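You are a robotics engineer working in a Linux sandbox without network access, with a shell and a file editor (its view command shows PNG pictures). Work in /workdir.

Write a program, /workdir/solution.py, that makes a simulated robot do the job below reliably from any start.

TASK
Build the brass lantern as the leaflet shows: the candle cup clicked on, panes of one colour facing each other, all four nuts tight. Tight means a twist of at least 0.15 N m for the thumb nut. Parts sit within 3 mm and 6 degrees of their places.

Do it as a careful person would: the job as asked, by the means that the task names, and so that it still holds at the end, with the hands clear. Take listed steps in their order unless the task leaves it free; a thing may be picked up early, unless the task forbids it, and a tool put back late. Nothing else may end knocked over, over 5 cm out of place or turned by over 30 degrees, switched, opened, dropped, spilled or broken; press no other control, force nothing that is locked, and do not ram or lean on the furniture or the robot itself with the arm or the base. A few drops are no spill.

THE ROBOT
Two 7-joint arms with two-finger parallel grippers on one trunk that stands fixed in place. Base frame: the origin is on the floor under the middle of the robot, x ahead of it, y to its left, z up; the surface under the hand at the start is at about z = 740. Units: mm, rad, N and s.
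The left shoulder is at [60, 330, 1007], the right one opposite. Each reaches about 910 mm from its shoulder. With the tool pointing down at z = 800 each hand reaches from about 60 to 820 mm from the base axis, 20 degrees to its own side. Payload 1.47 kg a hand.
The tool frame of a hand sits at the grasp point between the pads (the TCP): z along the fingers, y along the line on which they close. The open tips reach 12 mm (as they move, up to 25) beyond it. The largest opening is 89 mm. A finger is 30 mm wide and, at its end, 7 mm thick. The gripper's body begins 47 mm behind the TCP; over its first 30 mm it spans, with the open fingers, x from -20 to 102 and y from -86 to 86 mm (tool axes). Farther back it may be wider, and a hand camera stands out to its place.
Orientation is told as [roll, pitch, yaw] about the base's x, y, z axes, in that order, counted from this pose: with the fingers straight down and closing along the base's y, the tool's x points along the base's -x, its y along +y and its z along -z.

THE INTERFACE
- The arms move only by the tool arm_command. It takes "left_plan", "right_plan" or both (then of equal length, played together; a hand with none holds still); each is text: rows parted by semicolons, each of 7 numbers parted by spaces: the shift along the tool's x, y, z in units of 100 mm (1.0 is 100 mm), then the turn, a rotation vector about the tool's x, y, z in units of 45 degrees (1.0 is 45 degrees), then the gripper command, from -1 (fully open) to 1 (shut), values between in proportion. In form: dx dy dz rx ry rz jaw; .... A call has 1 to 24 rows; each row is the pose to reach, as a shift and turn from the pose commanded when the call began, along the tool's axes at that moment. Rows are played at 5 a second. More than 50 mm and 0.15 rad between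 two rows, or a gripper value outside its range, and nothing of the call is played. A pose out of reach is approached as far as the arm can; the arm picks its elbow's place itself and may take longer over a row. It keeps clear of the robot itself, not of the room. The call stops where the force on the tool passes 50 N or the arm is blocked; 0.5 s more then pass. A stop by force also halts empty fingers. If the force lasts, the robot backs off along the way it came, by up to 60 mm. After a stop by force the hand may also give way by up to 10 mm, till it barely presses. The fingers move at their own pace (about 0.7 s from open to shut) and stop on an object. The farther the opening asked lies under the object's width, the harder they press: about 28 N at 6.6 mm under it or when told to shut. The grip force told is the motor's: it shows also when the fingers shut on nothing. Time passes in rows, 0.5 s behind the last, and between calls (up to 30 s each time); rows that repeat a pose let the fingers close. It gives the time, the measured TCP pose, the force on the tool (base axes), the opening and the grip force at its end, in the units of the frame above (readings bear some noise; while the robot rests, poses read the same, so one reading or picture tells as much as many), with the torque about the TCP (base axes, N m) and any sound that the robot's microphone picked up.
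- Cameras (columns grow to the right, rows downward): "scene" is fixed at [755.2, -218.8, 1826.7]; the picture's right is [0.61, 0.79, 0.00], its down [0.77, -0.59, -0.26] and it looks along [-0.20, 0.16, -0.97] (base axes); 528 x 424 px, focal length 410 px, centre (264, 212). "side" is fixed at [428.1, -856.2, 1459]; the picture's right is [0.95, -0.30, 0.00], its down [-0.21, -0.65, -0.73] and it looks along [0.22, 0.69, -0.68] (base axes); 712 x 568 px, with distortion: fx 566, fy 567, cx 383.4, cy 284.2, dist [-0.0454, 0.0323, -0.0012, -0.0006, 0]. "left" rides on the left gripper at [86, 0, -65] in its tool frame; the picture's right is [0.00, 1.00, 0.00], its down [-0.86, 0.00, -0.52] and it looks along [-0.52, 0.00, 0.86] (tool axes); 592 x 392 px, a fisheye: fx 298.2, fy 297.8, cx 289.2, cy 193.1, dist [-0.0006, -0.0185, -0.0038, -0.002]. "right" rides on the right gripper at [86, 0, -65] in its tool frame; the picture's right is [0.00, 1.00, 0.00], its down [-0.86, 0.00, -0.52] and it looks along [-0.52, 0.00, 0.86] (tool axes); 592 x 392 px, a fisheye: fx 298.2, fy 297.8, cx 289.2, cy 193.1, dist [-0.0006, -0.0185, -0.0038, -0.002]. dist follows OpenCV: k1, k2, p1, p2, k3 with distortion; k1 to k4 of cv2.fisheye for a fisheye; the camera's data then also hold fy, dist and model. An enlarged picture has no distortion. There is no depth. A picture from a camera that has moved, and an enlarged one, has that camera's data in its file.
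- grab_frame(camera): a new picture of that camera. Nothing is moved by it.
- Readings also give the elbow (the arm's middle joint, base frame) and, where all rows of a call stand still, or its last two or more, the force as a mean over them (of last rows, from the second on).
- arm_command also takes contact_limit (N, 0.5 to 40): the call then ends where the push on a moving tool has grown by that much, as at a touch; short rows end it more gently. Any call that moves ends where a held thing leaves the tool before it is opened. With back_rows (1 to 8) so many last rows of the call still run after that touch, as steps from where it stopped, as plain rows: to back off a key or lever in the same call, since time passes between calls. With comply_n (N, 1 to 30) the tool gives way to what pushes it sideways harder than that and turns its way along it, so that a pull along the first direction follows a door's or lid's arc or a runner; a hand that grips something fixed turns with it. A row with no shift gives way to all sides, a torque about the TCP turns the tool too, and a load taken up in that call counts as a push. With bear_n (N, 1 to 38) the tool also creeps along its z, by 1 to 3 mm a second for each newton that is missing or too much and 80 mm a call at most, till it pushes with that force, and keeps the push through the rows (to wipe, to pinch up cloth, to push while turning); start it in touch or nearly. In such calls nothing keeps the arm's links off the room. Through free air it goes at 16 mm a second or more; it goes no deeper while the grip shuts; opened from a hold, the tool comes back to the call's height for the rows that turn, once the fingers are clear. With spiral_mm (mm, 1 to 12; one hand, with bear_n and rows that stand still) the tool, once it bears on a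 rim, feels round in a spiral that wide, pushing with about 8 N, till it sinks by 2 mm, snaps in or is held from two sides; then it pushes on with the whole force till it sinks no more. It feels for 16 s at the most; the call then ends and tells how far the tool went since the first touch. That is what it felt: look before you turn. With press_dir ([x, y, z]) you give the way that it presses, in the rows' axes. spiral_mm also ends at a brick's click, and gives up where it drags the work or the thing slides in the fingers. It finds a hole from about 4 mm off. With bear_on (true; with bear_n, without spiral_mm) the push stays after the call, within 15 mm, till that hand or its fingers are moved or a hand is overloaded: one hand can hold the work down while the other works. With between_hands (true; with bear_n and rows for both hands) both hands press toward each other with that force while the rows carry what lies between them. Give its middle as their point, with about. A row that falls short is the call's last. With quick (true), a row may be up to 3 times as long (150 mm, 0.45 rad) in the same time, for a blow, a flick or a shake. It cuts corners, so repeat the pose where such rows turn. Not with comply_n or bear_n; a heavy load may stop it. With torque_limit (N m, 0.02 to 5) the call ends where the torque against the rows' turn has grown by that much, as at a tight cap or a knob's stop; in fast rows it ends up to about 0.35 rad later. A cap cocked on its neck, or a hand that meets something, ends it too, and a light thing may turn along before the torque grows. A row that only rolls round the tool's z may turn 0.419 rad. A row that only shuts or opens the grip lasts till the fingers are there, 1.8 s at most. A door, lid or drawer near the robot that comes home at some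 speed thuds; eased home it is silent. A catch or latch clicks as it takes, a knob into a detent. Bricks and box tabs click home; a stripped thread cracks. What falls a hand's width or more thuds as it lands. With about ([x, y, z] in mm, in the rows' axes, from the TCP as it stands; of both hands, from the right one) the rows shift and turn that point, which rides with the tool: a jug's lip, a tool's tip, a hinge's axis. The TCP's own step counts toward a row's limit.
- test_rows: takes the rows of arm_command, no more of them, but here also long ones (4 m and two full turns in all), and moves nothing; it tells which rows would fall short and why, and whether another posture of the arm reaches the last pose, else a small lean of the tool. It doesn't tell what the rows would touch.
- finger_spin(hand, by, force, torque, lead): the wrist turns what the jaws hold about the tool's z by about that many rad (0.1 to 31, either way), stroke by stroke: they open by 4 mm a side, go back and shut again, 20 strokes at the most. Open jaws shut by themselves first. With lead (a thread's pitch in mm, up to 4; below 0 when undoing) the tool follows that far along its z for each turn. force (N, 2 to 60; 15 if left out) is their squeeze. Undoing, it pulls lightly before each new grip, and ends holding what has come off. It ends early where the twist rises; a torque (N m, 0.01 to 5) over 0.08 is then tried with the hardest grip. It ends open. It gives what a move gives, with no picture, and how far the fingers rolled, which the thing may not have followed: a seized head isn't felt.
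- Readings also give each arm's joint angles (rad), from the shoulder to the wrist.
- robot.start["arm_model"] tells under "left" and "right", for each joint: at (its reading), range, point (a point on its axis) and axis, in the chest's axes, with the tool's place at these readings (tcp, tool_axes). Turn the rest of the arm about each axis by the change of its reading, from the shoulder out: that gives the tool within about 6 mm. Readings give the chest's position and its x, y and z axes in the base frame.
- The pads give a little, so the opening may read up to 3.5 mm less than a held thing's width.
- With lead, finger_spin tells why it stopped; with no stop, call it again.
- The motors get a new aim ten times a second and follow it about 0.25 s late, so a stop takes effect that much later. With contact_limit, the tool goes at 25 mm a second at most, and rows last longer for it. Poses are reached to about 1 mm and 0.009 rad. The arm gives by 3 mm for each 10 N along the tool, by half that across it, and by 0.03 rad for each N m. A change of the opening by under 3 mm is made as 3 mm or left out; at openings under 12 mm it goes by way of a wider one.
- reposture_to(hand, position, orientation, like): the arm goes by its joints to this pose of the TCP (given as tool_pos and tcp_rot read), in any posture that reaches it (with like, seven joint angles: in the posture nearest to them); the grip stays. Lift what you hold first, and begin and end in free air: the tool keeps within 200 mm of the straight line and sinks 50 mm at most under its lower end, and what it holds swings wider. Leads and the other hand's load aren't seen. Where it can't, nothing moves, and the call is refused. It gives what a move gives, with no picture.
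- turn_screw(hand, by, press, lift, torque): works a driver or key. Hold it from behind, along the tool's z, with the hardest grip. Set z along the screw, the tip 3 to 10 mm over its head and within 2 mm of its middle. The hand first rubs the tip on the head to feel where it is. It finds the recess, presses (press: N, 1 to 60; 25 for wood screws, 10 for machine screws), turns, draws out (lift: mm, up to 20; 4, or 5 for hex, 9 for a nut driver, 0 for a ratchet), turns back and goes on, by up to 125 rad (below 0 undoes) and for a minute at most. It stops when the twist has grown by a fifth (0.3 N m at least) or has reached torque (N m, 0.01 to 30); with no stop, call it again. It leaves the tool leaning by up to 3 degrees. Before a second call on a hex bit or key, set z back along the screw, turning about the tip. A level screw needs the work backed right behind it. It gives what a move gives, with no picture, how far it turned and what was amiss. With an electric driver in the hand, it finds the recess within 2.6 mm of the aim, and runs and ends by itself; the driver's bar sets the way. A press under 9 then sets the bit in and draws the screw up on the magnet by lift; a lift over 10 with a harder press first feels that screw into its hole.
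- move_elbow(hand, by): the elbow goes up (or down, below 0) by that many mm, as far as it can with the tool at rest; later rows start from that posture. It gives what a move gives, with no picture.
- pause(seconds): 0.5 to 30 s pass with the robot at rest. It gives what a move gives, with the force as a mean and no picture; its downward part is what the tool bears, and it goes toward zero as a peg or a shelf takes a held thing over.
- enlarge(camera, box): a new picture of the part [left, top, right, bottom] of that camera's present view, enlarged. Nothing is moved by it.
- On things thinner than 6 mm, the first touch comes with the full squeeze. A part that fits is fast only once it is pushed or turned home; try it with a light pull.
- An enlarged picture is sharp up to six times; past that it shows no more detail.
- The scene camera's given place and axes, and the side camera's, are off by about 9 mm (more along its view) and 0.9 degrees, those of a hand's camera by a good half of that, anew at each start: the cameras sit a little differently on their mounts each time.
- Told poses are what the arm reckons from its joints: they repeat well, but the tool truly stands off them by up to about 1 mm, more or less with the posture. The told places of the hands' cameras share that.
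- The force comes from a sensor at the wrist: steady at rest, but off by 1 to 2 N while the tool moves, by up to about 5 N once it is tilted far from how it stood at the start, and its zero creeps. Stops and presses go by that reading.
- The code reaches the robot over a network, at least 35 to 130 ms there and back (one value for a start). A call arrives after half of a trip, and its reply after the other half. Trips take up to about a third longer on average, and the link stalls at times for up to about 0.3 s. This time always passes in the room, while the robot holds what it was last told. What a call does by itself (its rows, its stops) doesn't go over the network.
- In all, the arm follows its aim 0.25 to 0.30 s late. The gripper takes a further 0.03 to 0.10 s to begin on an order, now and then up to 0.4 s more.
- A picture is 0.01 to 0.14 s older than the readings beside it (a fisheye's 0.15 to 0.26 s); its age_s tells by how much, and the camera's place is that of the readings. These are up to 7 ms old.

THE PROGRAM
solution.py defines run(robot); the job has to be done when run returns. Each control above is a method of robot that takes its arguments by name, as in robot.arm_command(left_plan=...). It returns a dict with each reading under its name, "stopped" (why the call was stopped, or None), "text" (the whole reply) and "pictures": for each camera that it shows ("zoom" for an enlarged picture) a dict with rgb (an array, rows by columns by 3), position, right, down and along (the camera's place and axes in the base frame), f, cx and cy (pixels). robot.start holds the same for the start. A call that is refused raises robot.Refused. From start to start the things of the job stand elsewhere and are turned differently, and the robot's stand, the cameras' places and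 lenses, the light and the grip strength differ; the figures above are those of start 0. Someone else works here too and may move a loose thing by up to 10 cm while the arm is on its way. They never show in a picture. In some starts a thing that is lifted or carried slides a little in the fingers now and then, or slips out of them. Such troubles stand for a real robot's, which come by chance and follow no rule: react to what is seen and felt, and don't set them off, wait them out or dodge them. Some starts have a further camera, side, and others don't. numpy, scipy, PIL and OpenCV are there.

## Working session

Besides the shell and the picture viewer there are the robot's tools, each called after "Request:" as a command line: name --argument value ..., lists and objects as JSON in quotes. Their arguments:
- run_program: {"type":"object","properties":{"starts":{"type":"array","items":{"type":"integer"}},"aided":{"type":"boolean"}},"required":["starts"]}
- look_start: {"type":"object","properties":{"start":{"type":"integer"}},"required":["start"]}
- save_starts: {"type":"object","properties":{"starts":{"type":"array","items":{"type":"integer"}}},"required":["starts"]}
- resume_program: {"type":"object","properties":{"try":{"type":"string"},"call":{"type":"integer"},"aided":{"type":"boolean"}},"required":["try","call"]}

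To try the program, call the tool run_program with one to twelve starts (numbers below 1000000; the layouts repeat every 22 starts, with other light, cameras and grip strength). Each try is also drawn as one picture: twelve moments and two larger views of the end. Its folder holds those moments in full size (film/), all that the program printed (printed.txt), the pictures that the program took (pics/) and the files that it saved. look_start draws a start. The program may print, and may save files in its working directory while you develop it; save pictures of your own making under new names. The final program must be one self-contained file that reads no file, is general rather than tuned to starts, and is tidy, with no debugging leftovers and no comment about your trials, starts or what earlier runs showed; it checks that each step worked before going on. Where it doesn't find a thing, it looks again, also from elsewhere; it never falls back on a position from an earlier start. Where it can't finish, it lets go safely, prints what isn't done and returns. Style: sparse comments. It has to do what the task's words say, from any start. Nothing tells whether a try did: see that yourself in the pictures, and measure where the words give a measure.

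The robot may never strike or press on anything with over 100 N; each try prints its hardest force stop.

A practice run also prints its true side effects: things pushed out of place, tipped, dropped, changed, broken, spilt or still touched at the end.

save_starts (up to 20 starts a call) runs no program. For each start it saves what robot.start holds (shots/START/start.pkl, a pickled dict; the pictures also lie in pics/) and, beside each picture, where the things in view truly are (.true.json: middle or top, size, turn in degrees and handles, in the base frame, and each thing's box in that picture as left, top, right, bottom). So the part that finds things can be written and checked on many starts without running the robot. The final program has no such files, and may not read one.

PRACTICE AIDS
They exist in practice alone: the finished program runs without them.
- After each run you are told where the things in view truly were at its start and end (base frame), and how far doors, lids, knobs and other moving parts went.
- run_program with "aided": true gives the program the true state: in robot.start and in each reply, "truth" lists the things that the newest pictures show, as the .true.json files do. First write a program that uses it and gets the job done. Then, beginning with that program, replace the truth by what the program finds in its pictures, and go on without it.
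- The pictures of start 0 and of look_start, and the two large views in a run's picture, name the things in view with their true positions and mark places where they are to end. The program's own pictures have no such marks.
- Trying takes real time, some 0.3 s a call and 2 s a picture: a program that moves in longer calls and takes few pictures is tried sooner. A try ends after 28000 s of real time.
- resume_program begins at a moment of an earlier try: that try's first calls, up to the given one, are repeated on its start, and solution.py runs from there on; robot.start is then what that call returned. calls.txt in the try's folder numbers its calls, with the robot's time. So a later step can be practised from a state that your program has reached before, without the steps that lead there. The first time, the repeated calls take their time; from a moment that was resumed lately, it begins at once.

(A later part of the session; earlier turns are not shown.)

```bash
cd /workdir; cat src/f_find.py src/g_plan.py
```

```text
# ---------------------------------------------------------------- finding things

# How each kind can rest: (tilt, the turn about the vertical after which it looks the same), in degrees.
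RESTS = {
    "foot": [(0, 90)], "lantern": [(0, 360)], "roof": [(0, 90)],
    "cup": [(0, 0), (180, 0), (90, 360)], "candle": [(0, 0), (90, 360)], "post": [(0, 90), (90, 180)],
    "panel": [(0, 180), (90, 180)], "pane": [(0, 180), (90, 180)], "nut": [(0, 0), (90, 360), (143.6, 360)],
}
ROUND, SHEETS, TRAYS = ("cup", "candle", "nut"), ("panel", "pane"), ("board", "rack")
WORK_AREA = np.array([(440, -720), (900, 580)], float)


class Part:
    def __init__(self, kind, colour, pose=np.eye(4), shape=None):
        self.kind, self.colour, self.pose, self.shape = kind, colour, pose, shape or SHAPES[kind]
        self.score, self.seat = 0.0, None

    def at(self, pose):
        return Part(self.kind, self.colour, pose, self.shape)

    @property
    def middle(self):
        return apply(self.pose, self.shape.middle)

    @property
    def corners(self):
        return apply(self.pose, self.shape.corners)

    @property
    def gripped(self):
        """The pose once the fingers have shut: a sheet that leans in its slot straightens."""
        return upright(self.pose, 7) if self.kind in SHEETS and self.pose[2, 2] > 0.985 else self.pose

    def distance(self, points):
        return self.shape.distance(apply(inv(self.pose), points))

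    def fit(self, views, others, spread, pivot=None):
        """A fit to the views; spread is along and about the pivot's axes, upright ones if none is given."""
        if pivot is None:
            pivot = frame(self.middle) @ turn(Z, heading(self.pose[:3, 0]))
        spread = np.array(spread, float)
        if self.kind in ROUND:
            spread[3:][abs(self.pose[:3, 2] @ pivot[:3, :3]) > 0.9] = 0
        hiding = [(part.shape, part.pose) for part in others if part is not self]
        return Fit(self.shape, self.pose, views, hiding, spread, pivot)


def resting(part, tilt, yaw):
    """The pose that has the part's middle over the origin and its lowest point at height 0."""
    T = turn(Z, yaw * DEG) @ turn(X, tilt * DEG) @ shift(*-part.shape.middle)
    return shift(z=-apply(T, part.shape.corners)[:, 2].min()) @ T


def rests(part):
    if part.kind in TRAYS:
        return [resting(part, 0, yaw) for yaw in range(-20, 21, 2)]
    step = min(400 / part.shape.radius, 24)
    return [resting(part, tilt, yaw) for tilt, period in RESTS[part.kind] for yaw in np.arange(0, period or 1, step)]


def table_colour(views):
    grid = np.mgrid[500:820:8, -600:500:8, TABLE:TABLE + 1].reshape(3, -1).T
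    pixels = [view.project(grid) for view in views]
    seen = np.vstack([lookup(view.image(0), p[view.inside(p)]) for view, p in zip(views, pixels)])
    seen = seen[np.argsort((seen[:, 0] + 8) / (seen[:, 1] + 8))]
    return np.median(seen[len(seen) // 20:len(seen) // 3], 0)


def colours(rgb, table):
    """Which pixels have which colour, judged against the table's own."""
    r, g, b = np.moveaxis(np.log((rgb + 8) / (table + 8)), -1, 0)
    warm, red = r - b, r - g
    return {
        "brass": (warm > 1.08) & (red < 0.27 + 0.22 * warm) & (red > 0.12 + 0.17 * warm),
        "orange": (warm > 0.8) & (red > 0.3 + 0.21 * warm) & (r > -0.05),
        "dark": (warm > 0.5) & (red > 0.2 + 0.27 * warm) & (r < -0.1),
        "white": (warm > 0.25) & (warm < 0.68) & (red < 0.08 + 0.5 * warm) & (r > 0.1),
        "blue": (warm < 0.55) & (red > 0.09 + 0.5 * warm),
        "wood": (warm > 0.68) & (warm < 1.08) & (red < 0.2 + 0.3 * warm),
        "table": (abs(warm) < 0.17) & (abs(red - 0.5 * warm) < 0.07),
    }


class Survey:
    """For each point of a grid over the table, the share of the views that show each colour there."""
    STEP, RISE = 3, 6

    def __init__(self, views, area):
        self.views = views
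        (x0, y0), (x1, y1) = area
        self.grid = np.moveaxis(np.mgrid[x0:x1:self.STEP, y0:y1:self.STEP], 0, -1)
        self.layers, self.labels = {}, []
        for view in views:
            masks = colours(view.image(0), view.table)
            self.names = list(masks)
            label = np.select(list(masks.values()), range(2, len(masks) + 2), 1).astype(np.uint8)
            label[~view.inside(np.moveaxis(np.indices(label.shape)[::-1], 0, -1))] = 0
            for _, _, corners in view.fingers[0][0].solids:
                outline = cv2.convexHull(view.project(apply(view.tool, corners)).astype(np.int32))
                cv2.fillConvexPoly(label, outline, 0)
            self.labels.append(label)

    def level(self, z):
        return max(round((z - TABLE - 2) / self.RISE), 0)

    def share(self, colour, level):
        if level not in self.layers:
            points = np.dstack([self.grid, np.full(self.grid.shape[:2], TABLE + 2 + level * self.RISE)])
            seen = np.array([cv2.remap(label, view.project(points).astype(np.float32), None, cv2.INTER_NEAREST)
                             for view, label in zip(self.views, self.labels)])
            count = np.float32(0.7) + (seen > 0).sum(0, np.float32)
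            self.layers[level] = {name: (seen == i + 2).sum(0, np.float32) / count for i, name in enumerate(self.names)}
        return self.layers[level][colour]

    def covered(self, parts, margin):
        """The cells of the grid that lie under or near the parts."""
        mask = np.zeros(self.grid.shape[:2], np.uint8)
        for part in parts:
            mask |= self.cells(part.corners)
        return cv2.distanceTransform(1 - mask, cv2.DIST_L2, 5) <= margin / self.STEP

    def table_outline(self):
        """The corners of the table, as far as the views show it."""
        top = cv2.morphologyEx((self.share("table", 0) > 0.5).astype(np.uint8), cv2.MORPH_OPEN, np.ones((5, 5), np.uint8))
        return cv2.convexHull(self.grid[top > 0].astype(np.float32))[:, 0]

    def cells(self, outline):
        mask = np.zeros(self.grid.shape[:2], np.uint8)
        cells = np.round((outline[:, :2] - self.grid[0, 0]) / self.STEP).astype(np.int32)
        return cv2.fillConvexPoly(mask, cv2.convexHull(cells[:, ::-1].copy()), 1)

    def table_top(self, outline, parts):
        """Places on the table, and how far each is from its edge and from things that are no part of the job."""
        top = (self.share("table", 0) > 0.3) | self.covered(parts, 30)
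        top = cv2.morphologyEx(top.astype(np.uint8), cv2.MORPH_CLOSE, np.ones((9, 9), np.uint8))
        margins = cv2.distanceTransform(np.pad(top * self.cells(outline), 1), cv2.DIST_L2, 5)[1:-1:2, 1:-1:2] * self.STEP
        places = self.grid[::2, ::2][margins > 0]
        return np.c_[places, np.full(len(places), TABLE)], margins[margins > 0]

    def match(self, shape, shares, pose):
        """How well the colour fills the part's outline, and stops there, at each place of the grid."""
        points = apply(pose, shape.points[np.linspace(0, len(shape.points) - 1, 61).astype(int)])
        outward = points - apply(pose, shape.middle)
        total = 0
        for weight, probes in ((1, points - 2.5 * unit(outward)), (-0.7, points + 7 * unit(outward * [1, 1, 0]))):
            for probe in probes:
                cells = -np.round(probe[:2] / self.STEP).astype(int)
                total = total + weight * np.roll(shares(self.level(probe[2])), cells, (0, 1))
        return total / len(points)

    def find(self, sample, count, known, outline):
        """Up to so many parts like the sample that are not among the known ones, the surest first."""
        poses = [shift(z=TABLE if sample.kind in TRAYS else TABLE + 5) @ pose for pose in rests(sample)]
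        free = ~self.covered([part for part in known if part.colour == sample.colour], 5)
        shares = lru_cache(lambda level: self.share(sample.colour, level) * free)
        matches = np.array([self.match(sample.shape, shares, pose) for pose in poses])
        best = matches.max(0) * free * self.cells(outline) * np.interp(self.grid[..., 0], (810, 920), (1, 0.4))
        found = []
        for _ in range(count + 12):
            cell = np.unravel_index(best.argmax(), best.shape)
            if best[cell] < 0.06 or sum(part.score > 0.38 + 0.5 * best[cell] for part in found) >= count:
                break
            near = norm(self.grid - self.grid[cell], axis=2)
            scores, places = matches[:, near < 10], self.grid[near < 10]
            guesses = [sample.at(shift(*places[scores[i].argmax()]) @ poses[i])
                       for i in np.argsort(-scores.max(1))[:12 if sample.kind in ROUND else 4]]
            part = self.confirm(guesses, known + found)
            if part:
                part.score += 0.5 * best[cell]
                found.append(part)
                best[self.covered([part], 6)] = 0
            best[near < 18] = 0
        return sorted(found, key=lambda part: -part.score)[:count]

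    def showing(self, point, within=np.inf):
        """The nearest views that have the point in them."""
        views = [view for view in self.views if view.inside(view.project(point), 15) and norm(view.eye - point) < within]
        return sorted(views, key=lambda view: norm(view.eye - point))[:5]

    def confirm(self, guesses, known):
        guesses = [guess for guess in guesses if not any(overlap(guess, part) for part in known)]
        if not guesses:
            return None
        part = likeliest(guesses, self.showing(guesses[0].middle), known, (2.5, 1.5, 1))
        return part if part.score > 0.25 else None


def ground(points, known):
    """The height of the table, or of the board or rack on it, under each point."""
    level = np.array(points) * [1, 1, 0] + [0, 0, TABLE + 4]
    height = np.full(len(level), TABLE)
    for tray in known:
        if tray.kind in TRAYS:
            size = tray.shape.corners.max(0)[:2]
            height[(abs(apply(inv(tray.pose), level)[:, :2]) < size).all(1)] = BOARD
    return height


def likeliest(guesses, views, known, reaches):
    """Sets each guess on the ground and fits it; one that lies across an edge may lean."""
    fits = []
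    for guess in guesses:
        heights = ground(guess.corners, known) if guess.kind not in TRAYS else np.array([TABLE])
        guess.pose = shift(z=heights.mean() - guess.corners[:, 2].min()) @ guess.pose
        across = np.ptp(heights) > 0
        lean = 220 / guess.shape.radius if across else 2.5 if guess.kind in SHEETS else 1
        turned = min(200 / guess.shape.radius, 8)
        fits.append(guess.fit(views, known, (3, 3, 3 if across else 1, lean, lean, turned)).search(reaches[0], 400))
    parts = []
    for fit in sorted(fits, key=lambda fit: -fit.score)[:4]:
        part = guesses[0].at(fit.refine(reaches).pose)
        if part.kind in TRAYS:
            part.pose = shift(*part.pose[:2, 3], TABLE) @ turn(Z, heading(part.pose[:3, 0]))
        sunk = (ground(part.corners, known) - part.corners[:, 2]).max() if part.kind not in TRAYS else 0
        part.score = (fit.score - 0.03 * max(abs(sunk) - 2.5, 0)) * (not any(overlap(part, other) for other in known))
        parts.append(part)
    return max(parts, key=lambda part: part.score)


def overlap(a, b):
    if b.kind == "board" and a.kind in ("nut", "cup"):
        return norm(apply(inv(b.pose), a.middle)[:2] - RING) < 16
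    if norm(a.middle - b.middle) > a.shape.radius + b.shape.radius or (a.kind in TRAYS) != (b.kind in TRAYS):
        return False
    points = a.middle + 0.7 * (apply(a.pose, a.shape.points[::5]) - a.middle)
    return (b.distance(points) < 1).mean() > 0.15


STOCK = [("board", "wood", 1), ("rack", "wood", 1), ("foot", "brass", 1), ("roof", "brass", 1), ("post", "dark", 4),
         ("candle", "white", 1), ("pane", "blue", 2), ("pane", "orange", 2), ("cup", "brass", 1),
         ("panel", "brass", 4), ("nut", "brass", 4)]


# ---------------------------------------------------------------- planning

# A way to grip a part: the place between the fingers, with z towards the wrist and y the closing direction; the
# width there; the turns about z and y; how far the fingertips reach past the place, and stand aside of it; a cost.
Hold = namedtuple("Hold", "place width step pitches reaches asides cost")
Grasp = namedtuple("Grasp", "pose width opening")
ANY = (*range(-160, 161, 10), -5, 5)
ON_END = turn(X, np.pi / 2)
HOLDS = {
    "cup": [Hold(shift(z=19), 27, 15, ANY, (7, 4), (0, 7, -7), 0)],
    "candle": [Hold(shift(z=46), 21, 15, ANY, (12, 7, 3), (0, 7, -7), 0)],
    "post": [Hold(shift(z=96), 18, 90, ANY, (14, 7, 2), (0, 7, -7), 0)],
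    "panel": [Hold(shift(z=27), 3, 180, ANY, (9, 3), (0, 7, -7), 0)],
    "pane": [Hold(shift(z=60), 3, 180, ANY, (12, 6), (0, 7, -7), 0)],
    "roof": [Hold(shift(z=58), 24, 15, (0, 5, -5, 10, -10, 20, -20), (9,), (0,), 0)],
    "nut": [Hold(shift(z=18), 24.8, 15, ANY, (9, 6, 3), (0, 3.5, -3.5, 7, -7), 0),
            Hold(shift(z=16.5) @ ON_END, 33, 180, range(0, 360, 10), (7, 4), (0, 7, -7), 1)],
}


@lru_cache(maxsize=None)
def grasps(kind):
    """Tool poses in the part's own frame, with the widths, openings and costs that go with them."""
    poses, facts = [], []
    for hold in HOLDS[kind]:
        arounds = np.array([hold.place @ tool_pose((0, 0, 0), angle * DEG) for angle in range(0, 360, hold.step)])
        for pitch, reach, aside in product(hold.pitches, hold.reaches, hold.asides):
            if abs(pitch) >= 30 or not aside or hold.cost:
                turned = arounds @ turn(Y, pitch * DEG) @ shift(aside, 0, reach - tip_depth(hold.width))
                for room in (16, 8):
                    cost = hold.cost + 0.03 * (hold.reaches[0] - reach) + 0.015 * abs(aside) + 0.25 * (room < 10)
                    poses.append(turned)
                    facts += [(hold.width, round(max(hold.width + room, 13)), cost)] * len(turned)
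    return np.vstack(poses), *np.array(facts).T


def alike(kind, pose):
    """The poses in which the part is just as well placed."""
    step = 15 if kind in ROUND else 180 if kind in SHEETS else 90
    return [pose @ turn(Z, angle * DEG) for angle in range(0, 360, step)]


def clearance(shape, pose, parts):
    """Roughly the gap between a shape and the parts; the ground may come a little nearer."""
    points = apply(pose, shape.hull)
    gap = points[:, 2].min() - TABLE + 1.5
    for part in parts:
        near = points[norm(points - part.middle, axis=1) < part.shape.radius + 30]
        if len(near) and near[:, 2].min() < part.corners[:, 2].max() + 40:
            theirs = apply(inv(pose) @ part.pose, part.shape.hull)
            gap = min(gap, min(part.distance(near).min(), shape.distance(theirs).min()) + 1.5 * (part.kind in TRAYS))
    return gap


def lowest(poses, widths):
    """The height of the gripper's lowest point at each pose."""
    heights = np.zeros(poses.shape[:-2])
    for width in np.unique(widths):
        corners = gripper_shape(round(width)).corners
        rows = poses[..., widths == width, 2, :]
        heights[..., widths == width] = (rows[..., :3] @ corners[ConvexHull(corners).vertices].T).min(-1) + rows[..., 3]
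    return heights


def plan(hand, part, targets, rises, parts, allowed=None, extra=0.0, tries=0):
    """The easiest (cost, grasp, target) that takes the part to one of the targets, or None.

    rises: the heights over the target at which the hand has to be able to hold it. extra: each target's own cost.
    After failed tries it asks for more room and adds a random cost, so as to go another way."""
    held, others, targets = hand.load is part, [other for other in parts if other is not part], np.array(targets)
    poses, widths, openings, costs = (np.array([v]) for v in (*hand.grasp, 0.0)) if held else grasps(part.kind)
    picks = part.gripped @ poses
    usable = allowed(poses) if allowed else np.ones(len(poses), bool)
    if not held:
        usable &= (abs(picks[:, 2, 1]) < 0.45) & (lowest(picks, widths) > ground(part.corners, parts).min() + 1)
        costs = costs + np.maximum.reduce([hand.strain(T) for T in (picks, picks @ shift(z=-HOVER), shift(z=LIFT) @ picks)])
    index = np.flatnonzero(usable & np.isfinite(costs))
    places = targets[:, None] @ poses[index]
    possible = (abs(places[..., 2, 1]) < 0.2) & (places[..., 2, 2] < -0.15)
    possible &= lowest(places, widths[index]) > ground(targets[:, :3, 3], parts)[:, None] + 1
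    totals = np.full(possible.shape, np.inf)
    totals[possible] = np.maximum.reduce([hand.strain(shift(z=rise) @ places[possible]) for rise in (0, *rises)])
    totals += costs[index] + np.reshape(extra, (-1, 1)) + 0.15 * tries * RANDOM.random(len(index))

    @lru_cache(maxsize=None)
    def room_to_pick(i):
        if held:
            return 10
        room = clearance(gripper_shape(round(openings[i])), picks[i], parts)
        return min(room, clearance(gripper_shape(round(openings[i])), picks[i] @ shift(z=-25), parts)) if room > 2.5 else 0

    @lru_cache(maxsize=None)
    def hidden(i):
        eye = (picks[i] @ shift(z=-HOVER) @ LENS)[:3, 3]
        points = apply(part.pose, part.shape.points[::len(part.shape.points) // 40])
        return np.any([other.shape.hides(*(apply(inv(other.pose), p) for p in (eye, points))) for other in others
                       if norm(other.middle - part.middle) < 200] + [np.zeros(len(points))], 0).mean()

    best, checks = None, 0
    for flat in np.argsort(totals, axis=None):
        k, j = np.unravel_index(flat, totals.shape)
        i = index[j]
        if not totals[k, j] < (best[0] if best else np.inf) or checks + room_to_pick.cache_info().currsize > 900:
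            break
        room, shape = room_to_pick(i), gripper_shape(round(openings[i]))
        for rise in (0, 25):
            if room >= 2.5:
                room, checks = min(room, clearance(shape, shift(z=rise) @ places[k, j], others)), checks + 1
        if room >= 2.5:
            cost = totals[k, j] + 0.1 * (1 + tries) * max(5 - room, 0) + 1.5 * max(hidden(i) - 0.3, 0) * (not held)
            if not best or cost < best[0]:
                best = cost, Grasp(poses[i], widths[i], round(openings[i])), targets[k]
    return best


def viewpoint(at, swing, raised, distance=320):
    """The tool pose whose camera looks at a place on the table."""
    T = tool_pose((0, 0, 0), swing * DEG) @ turn(Y, raised * DEG)
    camera = T @ LENS
    return frame(np.array([*at[:2], TABLE]) - distance * camera[:3, 2] - camera[:3, 3], T[:3, :3])


def lookouts(hand, foot):
    """Tool poses on the hand's own side from which its camera sees the lantern and what is held over it."""
    scene = apply(foot, [(x, y, z) for x, y in 1.3 * RODS for z in (0, 230)])
    found = []
    for around, roll, aside, up in product(range(70, 121, 10), range(-90, 91, 15), (-25, 0, 25), (0, 12)):
        back = rot(Z * hand.side * around * DEG) @ rot(-Y * 36 * DEG)
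        camera = frame(foot[:3, 3] + 130 * Z + 420 * back[:, 0], back @ np.array([Y, -Z, -X]).T)
        T = camera @ turn(Z, roll * DEG) @ turn(Y, aside * DEG) @ turn(X, -up * DEG) @ inv(LENS)
        view = hand.outlook(T)
        pixels = view.project(scene)
        if view.inside(pixels, 5).all() and pixels[:, 1].max() < 280 and norm((T - foot)[:2, 3]) > 260:
            found.append(T)
    return np.array(found)


HOVER, LIFT = 55, 35
VIEWPOINTS = {
    "right": [((640, -300), -100, 10), ((660, -480), -20, 22), ((690, -330), 0, 35), ((640, -380), 90, 10),
              ((660, -140), 30, 28), ((650, -30), -60, 15)],
    "left": [((640, 280), 100, 10), ((660, 380), 10, 22), ((690, 250), 0, 35), ((640, 280), -90, 10),
             ((660, 60), -30, 28)],
}
```

```bash
cd /workdir; sed -n 1,330p src/h_job.py
```

```text
# ---------------------------------------------------------------- the job

# The height over the table of each part's underside where it meets the lantern, and where it ends.
HEIGHTS = {
    "cup": (33, FLOOR_Z), "candle": (51, 36), "post": (ROD_TOP_Z, FLOOR_Z), "panel": (POST_TOP_Z, FLOOR_Z),
    "pane": (POST_TOP_Z, FLOOR_Z + 36), "roof": (ROD_TOP_Z, POST_TOP_Z), "nut": (ROD_TOP_Z, ROOF_TOP_Z),
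}
OVER_RODS = ROD_TOP_Z + 14
SIDES = [turn(Z, k * np.pi / 2) @ shift(y=50) for k in range(4)]
STEPS = ([("cup", "brass", np.eye(4)), ("candle", "white", np.eye(4))]
         + [("post", "dark", shift(*rod)) for rod in RODS]
         + [("panel", "brass", side) for side in SIDES]
         + [("pane", colour, side) for colour, side in zip(("blue", "orange") * 2, SIDES)]
         + [("roof", "brass", np.eye(4))]
         + [("nut", "brass", shift(*rod)) for rod in RODS])
NUDGES = [(0, 0), (0, 0), (1.8, 0), (-1.8, 0), (0, 1.8), (0, -1.8)]
PITCH, TWIST = 1.0, 0.3


class Builder:
    def __init__(self, robot):
        self.robot, self.readings = robot, dict(robot.start)
        self.hands = [Hand(robot, name, self.readings) for name in ("left", "right")]
        self.parts, self.tries, self.misses = [], 0, 0
        self.outline = self.places = self.margins = self.site = None

    def loose(self, kind, colour=None):
        return [part for part in self.parts
                if part.kind == kind and part.seat is None and colour in (None, part.colour)]

    @property
    def foot(self):
        return self.loose("foot")[0]

    @property
    def built(self):
        return [part for part in self.parts if part.seat is not None]

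    @property
    def carrier(self):
        return next((hand for hand in self.hands if hand.load), None)

    def other(self, hand):
        return self.hands[hand is self.hands[0]]

    def besides(self, *parts):
        return [part for part in self.parts if part not in parts]

    # ------------------------------------------------------------ moving about

    def room(self, hand, T):
        others = self.besides(hand.load)
        gap = clearance(gripper_shape(round(max(hand.width, hand.opening))), T, others)
        return min(gap, clearance(hand.load.shape, T @ hand.in_hand, others)) if hand.load else gap

    def lifted(self, hand, T, level):
        """The pose raised till nothing of the hand or its load is under the level."""
        points = [apply(T, gripper_shape(round(hand.opening)).corners)]
        if hand.load:
            points.append(apply(T @ hand.in_hand, hand.load.shape.corners))
        return hand.within_reach(shift(z=max(level - np.vstack(points)[:, 2].min(), 0)) @ T)

    def on_own_side(self, hand, T):
        beyond = (self.foot.pose[1, 3] - apply(T, [(0, 0, 0), (0, 0, -247)])[:, 1]) * hand.side
        return beyond.max() < 90

    def park(self, hand):
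        if hand.role != "parked":
            self.travel(hand, tool_pose((350, 440 * hand.side, 1020), 0.5 * hand.side), "parked")

    def travel(self, hand, goal, role="working"):
        """Up, across and down, clear of all that is known. Only one hand works over the table at a time."""
        other = self.other(hand)
        if role == "working" and not (other.role == "watching" and self.on_own_side(hand, goal)):
            self.park(other)
        hand.role = role
        if hand.twisted:
            self.check(hand, hand.move(self.lifted(hand, hand.aim, 1010)))
            hand.untwist()
        routes = []
        for level in range(800 if self.parts else 920, 1000, 20):
            up, over = self.lifted(hand, hand.aim, level), self.lifted(hand, goal, level)
            gaps = []
            for a, b, enough in ((up, over, 14), (hand.aim, up, 1), (over, goal, 1)):
                rooms = (self.room(hand, T) - enough for T in hand.path([b], 25, 0.25, a))
                gaps.append(next((room for room in rooms if room < 0), 0) if not any(gaps[:1]) else -99)
            routes.append((gaps[0] == 0, sum(gaps), -level if gaps[0] == 0 else level, up, over))
            if not any(gaps):
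                break
        up, over = max(routes, key=lambda route: route[:3])[3:]
        goals = [T for T, end in ((up, hand.aim), (over, goal)) if norm(T - end) > 1] + [goal]
        self.check(hand, hand.move(*goals, still=2))

    def check(self, hand, stopped=None):
        part = hand.load
        if part:
            part.pose = hand.pose @ hand.in_hand
            if hand.opening < 0.3 * hand.grasp.width:
                hand.load = None
                raise Mishap(f"the {part.kind} slipped out of the fingers", part)
        if stopped:
            raise Mishap(f"the {hand.name} hand was stopped: {stopped}")

    def feel(self, hand, goal, slow=(0,), force=4):
        """A straight move that ends at a touch; it goes slowly round the given distances from its end.

        Tells how far short of the goal the touch was."""
        way = goal[:3, 3] - hand.aim[:3, 3]
        left, poses = norm(way), []
        while left > 0 or not poses:
            ahead = min([left - mark - 5 for mark in slow if left > mark - 4] + [40])
            left = max(left - max(ahead, 2.5), 0)
            poses.append(frame(goal[:3, 3] - unit(way) * left, goal[:3, :3]))
        stopped = hand.play(poses[:24], contact_limit=force)
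        self.check(hand)
        return (goal[:3, 3] - hand.pose[:3, 3]) @ unit(way) if stopped else 0.0

    def withdraw(self, hand):
        """Straight up, till the hand and its load are clear of the lantern and of what else is near."""
        near = [part.corners[:, 2].max() for part in self.besides(hand.load)
                if norm((part.middle - hand.aim[:3, 3])[:2]) < part.shape.radius + 20]
        goal = self.lifted(hand, hand.aim, max(near + [BOARD + 20]) + 14)
        if norm(goal - hand.aim) > 1:
            self.check(hand, hand.move(goal, stride=20 if hand.load else 30, still=2))

    # ------------------------------------------------------------ looking

    def look_from(self, hand, T):
        for _ in range(10):
            T = hand.within_reach(T)
            if not self.parts or self.room(hand, T) > 25:
                break
            T = shift(z=20) @ T
        self.travel(hand, T)
        return hand.picture()

    def tour(self, hand, turned=0):
        return [self.look_from(hand, viewpoint(at, swing + turned, raised)) for at, swing, raised in VIEWPOINTS[hand.name]]

    def look_round(self, point):
        hand = self.carrier or min(self.hands, key=lambda hand: norm(point - hand.shoulder) - 80 * (hand.role == "working"))
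        hand.width = hand.width if hand.load else WIDEST
        bearing = hand.bearing(frame(point)) / DEG
        return [self.look_from(hand, viewpoint(point, bearing + swing, raised, 270))
                for swing, raised in ((-100, 5), (-35, 15), (35, 15), (100, 5))]

    def missing(self):
        counts = [(kind, colour, count - sum((part.kind, part.colour) == (kind, colour) for part in self.parts))
                  for kind, colour, count in STOCK]
        return [(Part(kind, colour), count) for kind, colour, count in counts if count > 0]

    def take_stock(self):
        views = []
        for hand in self.hands:
            own = self.tour(hand)
            hand.mount = calibrate(own)
            for view in own:
                view.pose = view.told @ hand.mount
            hand.table = table_colour(own)
            for view in own:
                view.table = hand.table
            views += own
        survey = Survey(views, WORK_AREA)
        self.outline = survey.table_outline()
        self.register(survey)
        self.places, self.margins = survey.table_top(self.outline, self.parts)
        self.search(views)

    def register(self, survey):
        """Forgets the loose parts that the survey doesn't show in their places, and finds the missing ones."""
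        held = self.carrier and self.carrier.load
        for part in self.besides(held, *self.built):
            views = survey.showing(part.middle, 420)
            if len(views) < 2 or part.kind in TRAYS:
                continue
            if part.kind == "foot":
                self.find_lantern(survey)
            elif not self.refit(part, views, (2.5, 1.5, 1), 0.3):
                self.parts.remove(part)
        for sample, count in self.missing():
            self.parts += survey.find(sample, count, self.parts, self.outline)

    def search(self, views):
        """Looks over the whole table again, from other places, while parts are missing."""
        for turned in (25, -25):
            if self.missing() and not self.carrier:
                views = views[-11:] + [view for hand in self.hands for view in self.tour(hand, turned)]
                self.register(Survey(views, WORK_AREA))

    def refit(self, part, views, reaches, least):
        guesses = [part.at(part.pose)]
        if part.kind == "nut":
            guesses += [part.at(frame(part.middle) @ pose) for pose in rests(part)]
        seen = likeliest(guesses, views, self.besides(part), reaches)
        if seen.score > least:
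            part.pose = seen.pose
        return seen.score > least

    def sight(self, hand, part):
        """Brings a loose part's pose up to date from a close picture."""
        if not self.refit(part, [hand.picture(part.corners, 22)], (2, 1.3, 0.8, 0.5), 0.4):
            raise Mishap(f"the {part.kind} is not where it was", part)

    @property
    def lantern(self):
        shape = merged([(self.foot.shape, np.eye(4))] + [(part.shape, part.seat) for part in self.built])
        return Part("lantern", "brass", upright(self.foot.pose, 100), shape)

    def lantern_in(self, views):
        """The foot's pose as the views show it, with all that is on it."""
        fit = self.lantern.fit(views, self.besides(self.foot, *self.built), (2.5, 2.5, 1.2, 0.3, 0.3, 1.5))
        if fit.search(2).refine().score < 0.3:
            raise Mishap("the lantern is not where it was", self.foot)
        return fit.pose

    def sight_lantern(self, *views):
        self.foot.pose = self.lantern_in(views)
        for part in self.built:
            part.pose = self.foot.pose @ part.seat

    def find_lantern(self, survey):
        try:
            self.sight_lantern(*survey.showing(self.foot.middle))
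        except Mishap:
            for found in survey.find(self.lantern, 1, self.besides(self.foot, *self.built), self.outline):
                turned = heading(found.pose[:3, 0]) - heading(self.foot.pose[:3, 0])
                self.foot.pose = found.pose @ turn(Z, wrap(turned, np.pi / 2) - turned)
                self.sight_lantern(*survey.showing(self.foot.middle))

    def tied(self, view):
        """The view, shifted so that it shows the lantern where another view did."""
        view.pose = self.foot.pose @ inv(self.lantern_in([view])) @ view.pose
        return view

    def sight_load(self, views, hand):
        """Measures how the part lies in the fingers."""
        part, tool = hand.load, views[0].tool
        part.pose = tool @ hand.in_hand
        for spread in ((1.5, 0.15, 3, 0.3, 1.5, 0.4), (5, 0.2, 8, 0.5, 6, 0.6)):
            fit = part.fit(views, self.built, spread, tool @ shift(z=12)).search(spread[0]).search(1.5).refine()
            if fit.score > 0.4:
                break
        if fit.score < 0.2:
            raise Mishap(f"the {part.kind} is not seen in the fingers")
        part.pose, hand.grasp = fit.pose, hand.grasp._replace(pose=inv(fit.pose) @ tool)

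    def second_view(self, hand, points):
        """The other hand's view of the lantern, from across the first hand's line of sight."""
        other = self.other(hand)
        poses = lookouts(other, self.foot.pose)
        along = abs(unit(((poses @ LENS)[:, :3, 3] - self.foot.middle) * [1, 1, 0]) @ hand.aim[:3, 0])
        away = norm(poses[:, :3, 3] - other.aim[:3, 3], axis=1)
        best = (other.strain(poses) + 2 * np.maximum(along - 0.75, 0) + np.minimum(away, 30) / 200).argmin()
        if away[best] > 20:
            self.travel(other, poses[best], "watching")
        view = other.picture(points)
        view.fingers.append((gripper_shape(round(hand.opening)), hand.pose))
        return view

    # ------------------------------------------------------------ picking and placing

    def easiest(self, part, targets, rises, **wishes):
        """The (hand, grasp, target) that takes the part to one of the targets most easily, or None."""
        hands = [self.carrier] if self.carrier else self.hands
        ways = [(hand, plan(hand, part, targets, rises, self.parts, tries=self.tries, **wishes)) for hand in hands]
        ways = [(way[0] + 0.1 * (hand.role != "working"), hand, *way[1:]) for hand, way in ways if way]
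        return min(ways, key=lambda way: way[0])[1:] if ways else None

    def take(self, part, choose):
        """Grips the part by the grasp that choose gives; tells the hand and the part's target."""
        hand, grasp, target = choose()
        if hand.load:
            return hand, target
        for _ in range(3):
            hand.width = grasp.opening
            self.travel(hand, part.gripped @ grasp.pose @ shift(z=-HOVER))
            self.sight(hand, part)
            goal = part.gripped @ grasp.pose
            change = inv(hand.aim) @ goal @ shift(z=-HOVER)
            if (norm(change[:3, 3]) < 12 and norm(rotvec(change)) < 0.17
                    and clearance(gripper_shape(grasp.opening), goal, self.parts) > 1.5):
                break
            hand, grasp, target = choose()
        else:
            raise Mishap(f"the {part.kind}'s pose is unclear", part)
        self.check(hand, hand.move(goal @ shift(z=-40)))
        if self.feel(hand, goal, (0, 20)) > 4:
            hand.move(goal @ shift(z=-HOVER))
            raise Mishap(f"the fingers met something beside the {part.kind}", part)
        if abs(hand.grip(0) - grasp.width) > 1.8:
            hand.grip(grasp.opening)
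            hand.move(goal @ shift(z=-HOVER))
            raise Mishap(f"the fingers missed the {part.kind}", part)
        hand.load, hand.grasp = part, grasp._replace(width=hand.opening)
        return hand, target

    def lift(self, hand):
        if hand.load.corners[:, 2].min() < BOARD + LIFT - 10:
            self.check(hand, hand.move(shift(z=LIFT) @ hand.aim, stride=15, still=0))

    def let_go(self, hand):
        self.check(hand)
        hand.load = None
        hand.grip(hand.grasp.opening)
        self.withdraw(hand)

    def free_room(self, part, heights):
        """How far each place on the table is from the other parts that stand higher than it."""
        points = np.vstack([apply(other.pose, other.shape.hull) for other in self.besides(part)])
        room = np.zeros(len(heights))
        for height in np.unique(heights):
            tree = cKDTree(points[points[:, 2] > height + 5, :2])
            room[heights == height] = tree.query(self.places[heights == height, :2])[0]
        return room

    def spots(self, part, hands):
        """A few free, flat places from which one of the hands can take the part."""
        heights = ground(self.places, self.parts)
        size = part.shape.radius + 10
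        flat = np.all([ground(self.places + step, self.parts) == heights for step in polygon(size, 0, 8)], 0)
        track = np.linspace(self.foot.pose[:2, 3], self.site, 8)
        room = np.minimum(self.free_room(part, heights), cKDTree(track).query(self.places[:, :2])[0] - 95)
        far = np.min([norm((self.places - hand.shoulder)[:, :2], axis=1) for hand in hands], 0)
        cost = (2 * np.maximum(abs(far - 590) - 50, 0) + norm(self.places - part.middle, axis=1) / 4
                + 3 * np.maximum(size + 50 - room, 0) + 5 * np.maximum(size + 35 - self.margins, 0))
        cost[~flat | (room < size) | (self.margins < size) | (far > 690)] = np.inf
        found = []
        while len(found) < 5 and np.isfinite(cost.min()):
            found.append(np.r_[self.places[cost.argmin(), :2], heights[cost.argmin()]])
            cost[norm((self.places - found[-1])[:, :2], axis=1) < 40] = np.inf
```

```bash
cd /workdir; sed -n 330,620p src/h_job.py
```

```text
            cost[norm((self.places - found[-1])[:, :2], axis=1) < 40] = np.inf
        return found

    def ready(self, part, pose, hands):
        """Whether a hand could reach in over the top end of the lying part, as it must to stand it up."""
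        axis, place = pose[:3, 2], (pose @ HOLDS[part.kind][0].place)[:3, 3]
        picks = [tool_pose(place + 25 * Z, heading(axis) + flip, 50 * DEG * np.cross(Z, axis)) for flip in (0, np.pi)]
        return any(min(hand.strain(T) for hand in hands) < 1.5 and clearance(gripper_shape(40), T, self.besides(part)) > 8
                   for T in picks)

    def havens(self, part, hands):
        """Groups of poses, with their costs, in which the part can be left for one of the hands; the best first."""
        if part.kind in SHEETS:
            slots = [self.loose("rack")[0].pose @ shift(x, y, BOARD - TABLE) @ turn(Z, np.pi / 2) for x, y in HOLDERS]
            sheets = [other.middle for other in self.besides(part) if other.kind in SHEETS]
            yield [(pose, min(norm(slot[:3, 3] - hand.shoulder) for hand in hands) / 100) for slot in slots
                   if all(norm((middle - slot[:3, 3])[:2]) > 55 for middle in sheets) for pose in alike(part.kind, slot)]
            return
        spots = list(enumerate(self.spots(part, hands)))
        yield [(frame(spot) @ resting(part, 0, yaw), 0.1 * rank) for rank, spot in spots for yaw in range(0, 360, 15)]
        lying = [(frame(spot) @ resting(part, 90, yaw), 0.1 * rank) for rank, spot in spots for yaw in range(0, 360, 20)]
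        lying = [(pose, cost + 2 * (not self.ready(part, pose, hands))) for pose, cost in lying]
        yield [(pose @ turn(Z, roll), cost) for pose, cost in lying for roll in (0, np.pi)]

    def set_aside(self, part, hands):
        def choose():
            for group in filter(None, self.havens(part, hands)):
                targets, extra = zip(*group)
                way = self.easiest(part, targets, (28,), extra=extra)
                if way:
                    return way
            raise NoWay(f"the {part.kind} can't be gripped", part)

        hand, target = self.take(part, choose)
        self.lift(hand)
        self.travel(hand, shift(z=28) @ target @ hand.grasp.pose)
        view = hand.picture(np.vstack([part.corners, part.at(target).corners]), 20)
        self.sight_load([view], hand)
        if part.kind in SHEETS:
            rack = self.loose("rack")[0]
            seen = rack.fit([view], self.parts, (2, 2, 0.5, 0.1, 0.1, 0.3), frame(target[:3, 3])).search(1.5).refine().pose
            target = frame(self.nudge(hand)) @ seen @ inv(rack.pose) @ target
        self.check(hand, hand.move(shift(z=20) @ target @ hand.grasp.pose))
        if self.feel(hand, shift(z=-4) @ target @ hand.grasp.pose, (4, 18), 4) > 11:
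            self.misses += 1
            raise Mishap(f"the {part.kind} met something on its way down")
        self.let_go(hand)

    def nudge(self, hand):
        """A small level shift, another one after each miss."""
        return hand.aim[:3, :2] @ NUDGES[self.misses % len(NUDGES)] * [1, 1, 0]

    # ------------------------------------------------------------ building

    def secure_nuts(self):
        """Moves the nuts that lie on the brink of the board, from where they could roll off the table."""
        self.put_down()
        for nut in sorted(self.loose("nut"), key=lambda nut: nut.middle[0]):
            under = ground(nut.middle + polygon(14, 0, 8), self.parts)
            if np.ptp(under) > 0 and nut.middle[2] > TABLE + 17 and nut.pose[2, 2] < 0.95:
                with suppress(NoWay):
                    self.set_aside(nut, self.hands)

    def choose_site(self):
        """The place for the foot that both arms reach best."""
        far = np.max([norm((self.places - hand.shoulder)[:, :2], axis=1) for hand in self.hands], 0)
        room = self.free_room(self.foot, self.places[:, 2]) * (ground(self.places, self.parts) == TABLE)
        cost = far + 10 * np.maximum(82 - self.margins, 0) + 12 * np.maximum(110 - room, 0)
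        self.site = self.places[cost.argmin(), :2]

    def fetch_foot(self):
        """Slides the foot to its site by a rod."""
        foot = self.foot
        for _ in range(4):
            way = np.r_[self.site - foot.pose[:2, 3], 0]
            if norm(way) < 15:
                return
            rod = max(RODS, key=lambda rod: foot.pose[:3, :2] @ rod @ way)
            lead = foot.pose[:3, :2] @ rod
            angle = wrap(heading(lead) - heading(way))
            swung = 2 * np.arctan(np.tan(angle / 2) * np.exp(-norm(way) / 200)) - angle
            pull = frame(way + rot(Z * swung) @ lead - lead)
            options = []
            for hand, quarter, pitch in product(self.hands, range(4), (0, 10, 20, 30)):
                grasp = tool_pose((*rod, 124), quarter * np.pi / 2) @ turn(Y, pitch * DEG) @ shift(z=-12)
                T = foot.pose @ grasp
                cost = sum(hand.strain(P) for P in (T, T @ shift(z=-80), pull @ T)) + 0.1 * (hand.role != "working")
                options.append((cost, hand, grasp))
            _, hand, grasp = min(options, key=lambda option: option[0])
            hand.width = 30
            self.travel(hand, foot.pose @ grasp @ shift(z=-75))
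            self.sight_lantern(hand.picture(foot.corners))
            self.check(hand, hand.move(foot.pose @ grasp @ shift(z=-55)))
            if self.feel(hand, foot.pose @ grasp, ()) > 4 or not 5 < hand.grip(0) < 9:
                raise Mishap("the fingers missed the rod", foot)
            stopped = hand.move(shift(z=1) @ pull @ hand.aim, stride=14)
            hand.grip(30)
            pivot = hand.pose @ inv(grasp) @ shift(*rod, 124)
            self.check(hand, hand.move(hand.aim @ shift(z=-75), still=2))
            view = hand.picture()
            guesses = [foot.at(shift(*pivot[:2, 3], TABLE) @ turn(Z, heading(foot.pose[:3, 0]) + extra * DEG) @ shift(*-rod))
                       for extra in range(-50, 51, 4)]
            foot.pose = likeliest(guesses, [view], self.besides(foot), (3, 2, 1)).pose
            self.sight_lantern(view)
            self.check(hand, stopped)

    def height_over(self, part, seat):
        """How far over the seat the part is; infinite if it isn't in line with it."""
        offset = inv(self.foot.pose @ seat) @ part.pose
        return offset[2, 3] if norm(offset[:2, 3]) < 3 and offset[2, 2] > 0.99 else np.inf

    def aim_at(self, hand, seat, entry):
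        """Holds the load over its seat, and measures both."""
        part = hand.load
        self.travel(hand, self.foot.pose @ shift(z=OVER_RODS - seat[2, 3]) @ seat @ hand.grasp.pose)
        points = np.vstack([part.corners, self.foot.corners])
        own, second = hand.picture(points, 12), self.second_view(hand, points)
        if part.kind == "roof":
            # The roof hides the lantern from its own hand, so it is the roof that ties the views together.
            self.sight_load([own], hand)
            seen = part.fit([second], self.built, (2, 2, 2, 0.3, 0.3, 0.3)).search(2).refine().pose
            second.pose = part.pose @ inv(seen) @ second.pose
            self.sight_lantern(own, second)
        else:
            self.sight_lantern(own)
            self.sight_load([own, self.tied(second)], hand)
        if entry < POST_TOP_Z:
            goal = self.foot.pose @ shift(z=entry + 14 - seat[2, 3]) @ seat @ hand.grasp.pose
            self.check(hand, hand.move(shift(z=hand.aim[2, 3] - goal[2, 3]) @ goal, still=0))
            self.check(hand, hand.move(goal, contact_limit=4, still=2))
            self.sight_lantern(hand.picture(self.foot.corners[self.foot.corners[:, 2] < TABLE + 40], 12))
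        over = frame(self.nudge(hand)) @ self.foot.pose @ shift(z=entry + 7 - seat[2, 3]) @ seat
        self.check(hand, hand.move(over @ hand.grasp.pose, stride=20))
        return frame((over - part.pose)[:3, 3] * [1, 1, 0]) @ hand.aim

    def lower(self, hand, goal, depth, gap):
        """Lowers the load to the goal, depth under the mouth, or to the gap over it; tells how far short it stays."""
        first = max(gap, 4)
        for _ in range(3):
            short = first + self.feel(hand, shift(z=first) @ goal, (depth - first,), 12)
            if not first + 2 < short < depth - 12:
                break
        return short if gap or short > 6 else self.feel(hand, shift(z=-5) @ goal, (0, 8), 5) - 5

    def click_on(self, hand):
        for force in (30, 38):
            hand.play([shift(z=-2 * k) @ hand.aim for k in range(1, 16)], contact_limit=force)
            if "snap" in self.readings["text"] or self.feel(hand, shift(z=7) @ hand.aim, (0, 5), 3) > 2:
                return
        raise Mishap("the cup didn't click on")

    def screw_down(self, hand, seat):
        lowest = (self.foot.pose @ seat)[2, 3] + 34
        hand.load, hand.width = None, hand.grasp.opening
        for _ in range(7):
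            if hand.aim[2, 3] < lowest and hand.opening > hand.grasp.width + 4:
                self.check(hand, hand.move(shift(z=lowest + 2 - hand.aim[2, 3]) @ hand.aim))
            if "twist" in (hand.act("finger_spin", by=16, lead=PITCH, torque=TWIST)["stopped"] or ""):
                return True
        return False

    def confirm(self, hand, part, seat):
        """Finds the part on its way into the seat by looking; tells how far over the seat it is."""
        points = np.vstack([part.corners, self.foot.corners])
        views = [] if part.kind == "roof" else [hand.picture(points, 12)]
        views = [self.tied(view) for view in views + [self.second_view(hand, points)]]
        entry, height = HEIGHTS[part.kind]
        fits = [part.at(self.foot.pose @ shift(z=rise) @ seat).fit(views, self.besides(part), (0.5, 0.5, 1.5, 0.3, 0.3, 1))
                for rise in np.arange(0, entry - height + 1, 5)]
        best = fits[0].search(1, 200).refine()
        if best.score < 0.45:
            best = max([best] + [fit.search(1, 200).refine() for fit in fits[1:]], key=lambda fit: fit.score)
        if best.score < 0.25:
            raise Mishap(f"the {part.kind} is not in its place", part)
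        part.pose = best.pose
        return self.height_over(part, seat)

    def fit_on(self, kind, colour, place):
        entry, height = HEIGHTS[kind]
        seats, depth = alike(kind, shift(z=height) @ place), entry - height
        if not self.loose(kind, colour):
            self.search([])
        if not self.loose(kind, colour):
            raise Mishap(f"no {kind} is to be found")
        part = self.carrier.load if self.carrier else min(self.loose(kind, colour), key=lambda part: (
            self.height_over(part, seats[0]), min(norm(part.middle - hand.shoulder) for hand in self.hands)))

        # With a safe grip on a panel the hand would meet the candle, so the panel slides the last of its way alone.
        gap = 8 * (kind == "panel" and self.height_over(part, seats[0]) > depth - 4)

        def choose():
            base = self.foot.pose @ shift(z=gap)
            way = self.easiest(part, [base @ seat for seat in seats], (OVER_RODS - height - gap,),
                               allowed=from_above if kind == "nut" else None)
            if not way:
                raise NoWay(f"the {kind} can't be taken to its place", part)
            return way[0], way[1], inv(base) @ way[2]

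        for _ in range(3):
            try:
                hand, seat = self.take(part, choose)
                break
            except NoWay:
                top = self.foot.pose @ place @ tool_pose((0, 0, OVER_RODS + 2 * part.shape.middle[2] + 10), 0)
                hands = sorted(self.hands, key=lambda hand: -hand.posture(top)[0])
                self.set_aside(part, hands if hands[1].posture(top)[0] > 15 else hands[:1])
        else:
            hand, seat = self.take(part, choose)

        over, rise = hand.aim, self.height_over(part, seat)
        if rise > depth - 4:
            self.lift(hand)
            over, rise = self.aim_at(hand, seat, entry), depth + 7
        if self.lower(hand, shift(z=-rise) @ over, depth, gap) > depth - 4:
            self.misses += 1
            raise Mishap(f"the {kind} didn't go in")
        if kind == "cup":
            self.click_on(hand)
        fast = kind != "nut" or self.screw_down(hand, seat)
        self.let_go(hand)
        part.pose = self.foot.pose @ seat
        if self.confirm(hand, part, seat) > 2 or not fast:
            raise Mishap(f"the {kind} is not home")
        part.seat, part.pose = seat, self.foot.pose @ seat

    def recover(self, mishap):
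        for hand in self.hands:
            if hand.role == "working":
                if not hand.load and hand.width == 0:
                    hand.grip(hand.grasp.opening if hand.grasp else 30)
                self.withdraw(hand)
        if mishap.part:
            views = self.look_round(mishap.part.middle)
            self.register(Survey(views, WORK_AREA))
            self.search(views)

    def persist(self, step, *arguments):
        """Does the step, and tries again after each mishap."""
        trouble, self.misses = None, 0
        for self.tries in range(10):
            try:
                if trouble:
                    self.recover(trouble)
                return step(*arguments)
            except Mishap as mishap:
                trouble = mishap
        raise trouble

    def build(self):
        self.take_stock()
        if not self.loose("foot"):
            raise Mishap("the foot is not to be found")
        self.choose_site()
        self.persist(self.secure_nuts)
        self.persist(self.fetch_foot)
        for step in STEPS:
            self.persist(self.fit_on, *step)

    def put_down(self):
        if self.carrier:
            self.set_aside(self.carrier.load, self.hands)

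    def stand_clear(self):
        for hand in sorted(self.hands, key=lambda hand: hand.role != "working"):
            self.park(hand)


def from_above(poses):
    return (poses[:, 2, 2] < -0.998) & (poses[:, 2, 3] > 33) & (abs(poses[:, :2, 3]).max(1) < 2.5)


def run(robot):
    builder = Builder(robot)
    for stage in (builder.build, lambda: builder.persist(builder.put_down), lambda: builder.persist(builder.stand_clear)):
        try:
            stage()
        except (Mishap, robot.Refused) as trouble:
            print(f"Gave up: {trouble}.")
    left = [kind for kind, _, _ in STEPS[len(builder.built):]]
    print(f"Not fitted: {', '.join(left)}." if left else "The lantern is built.")
```

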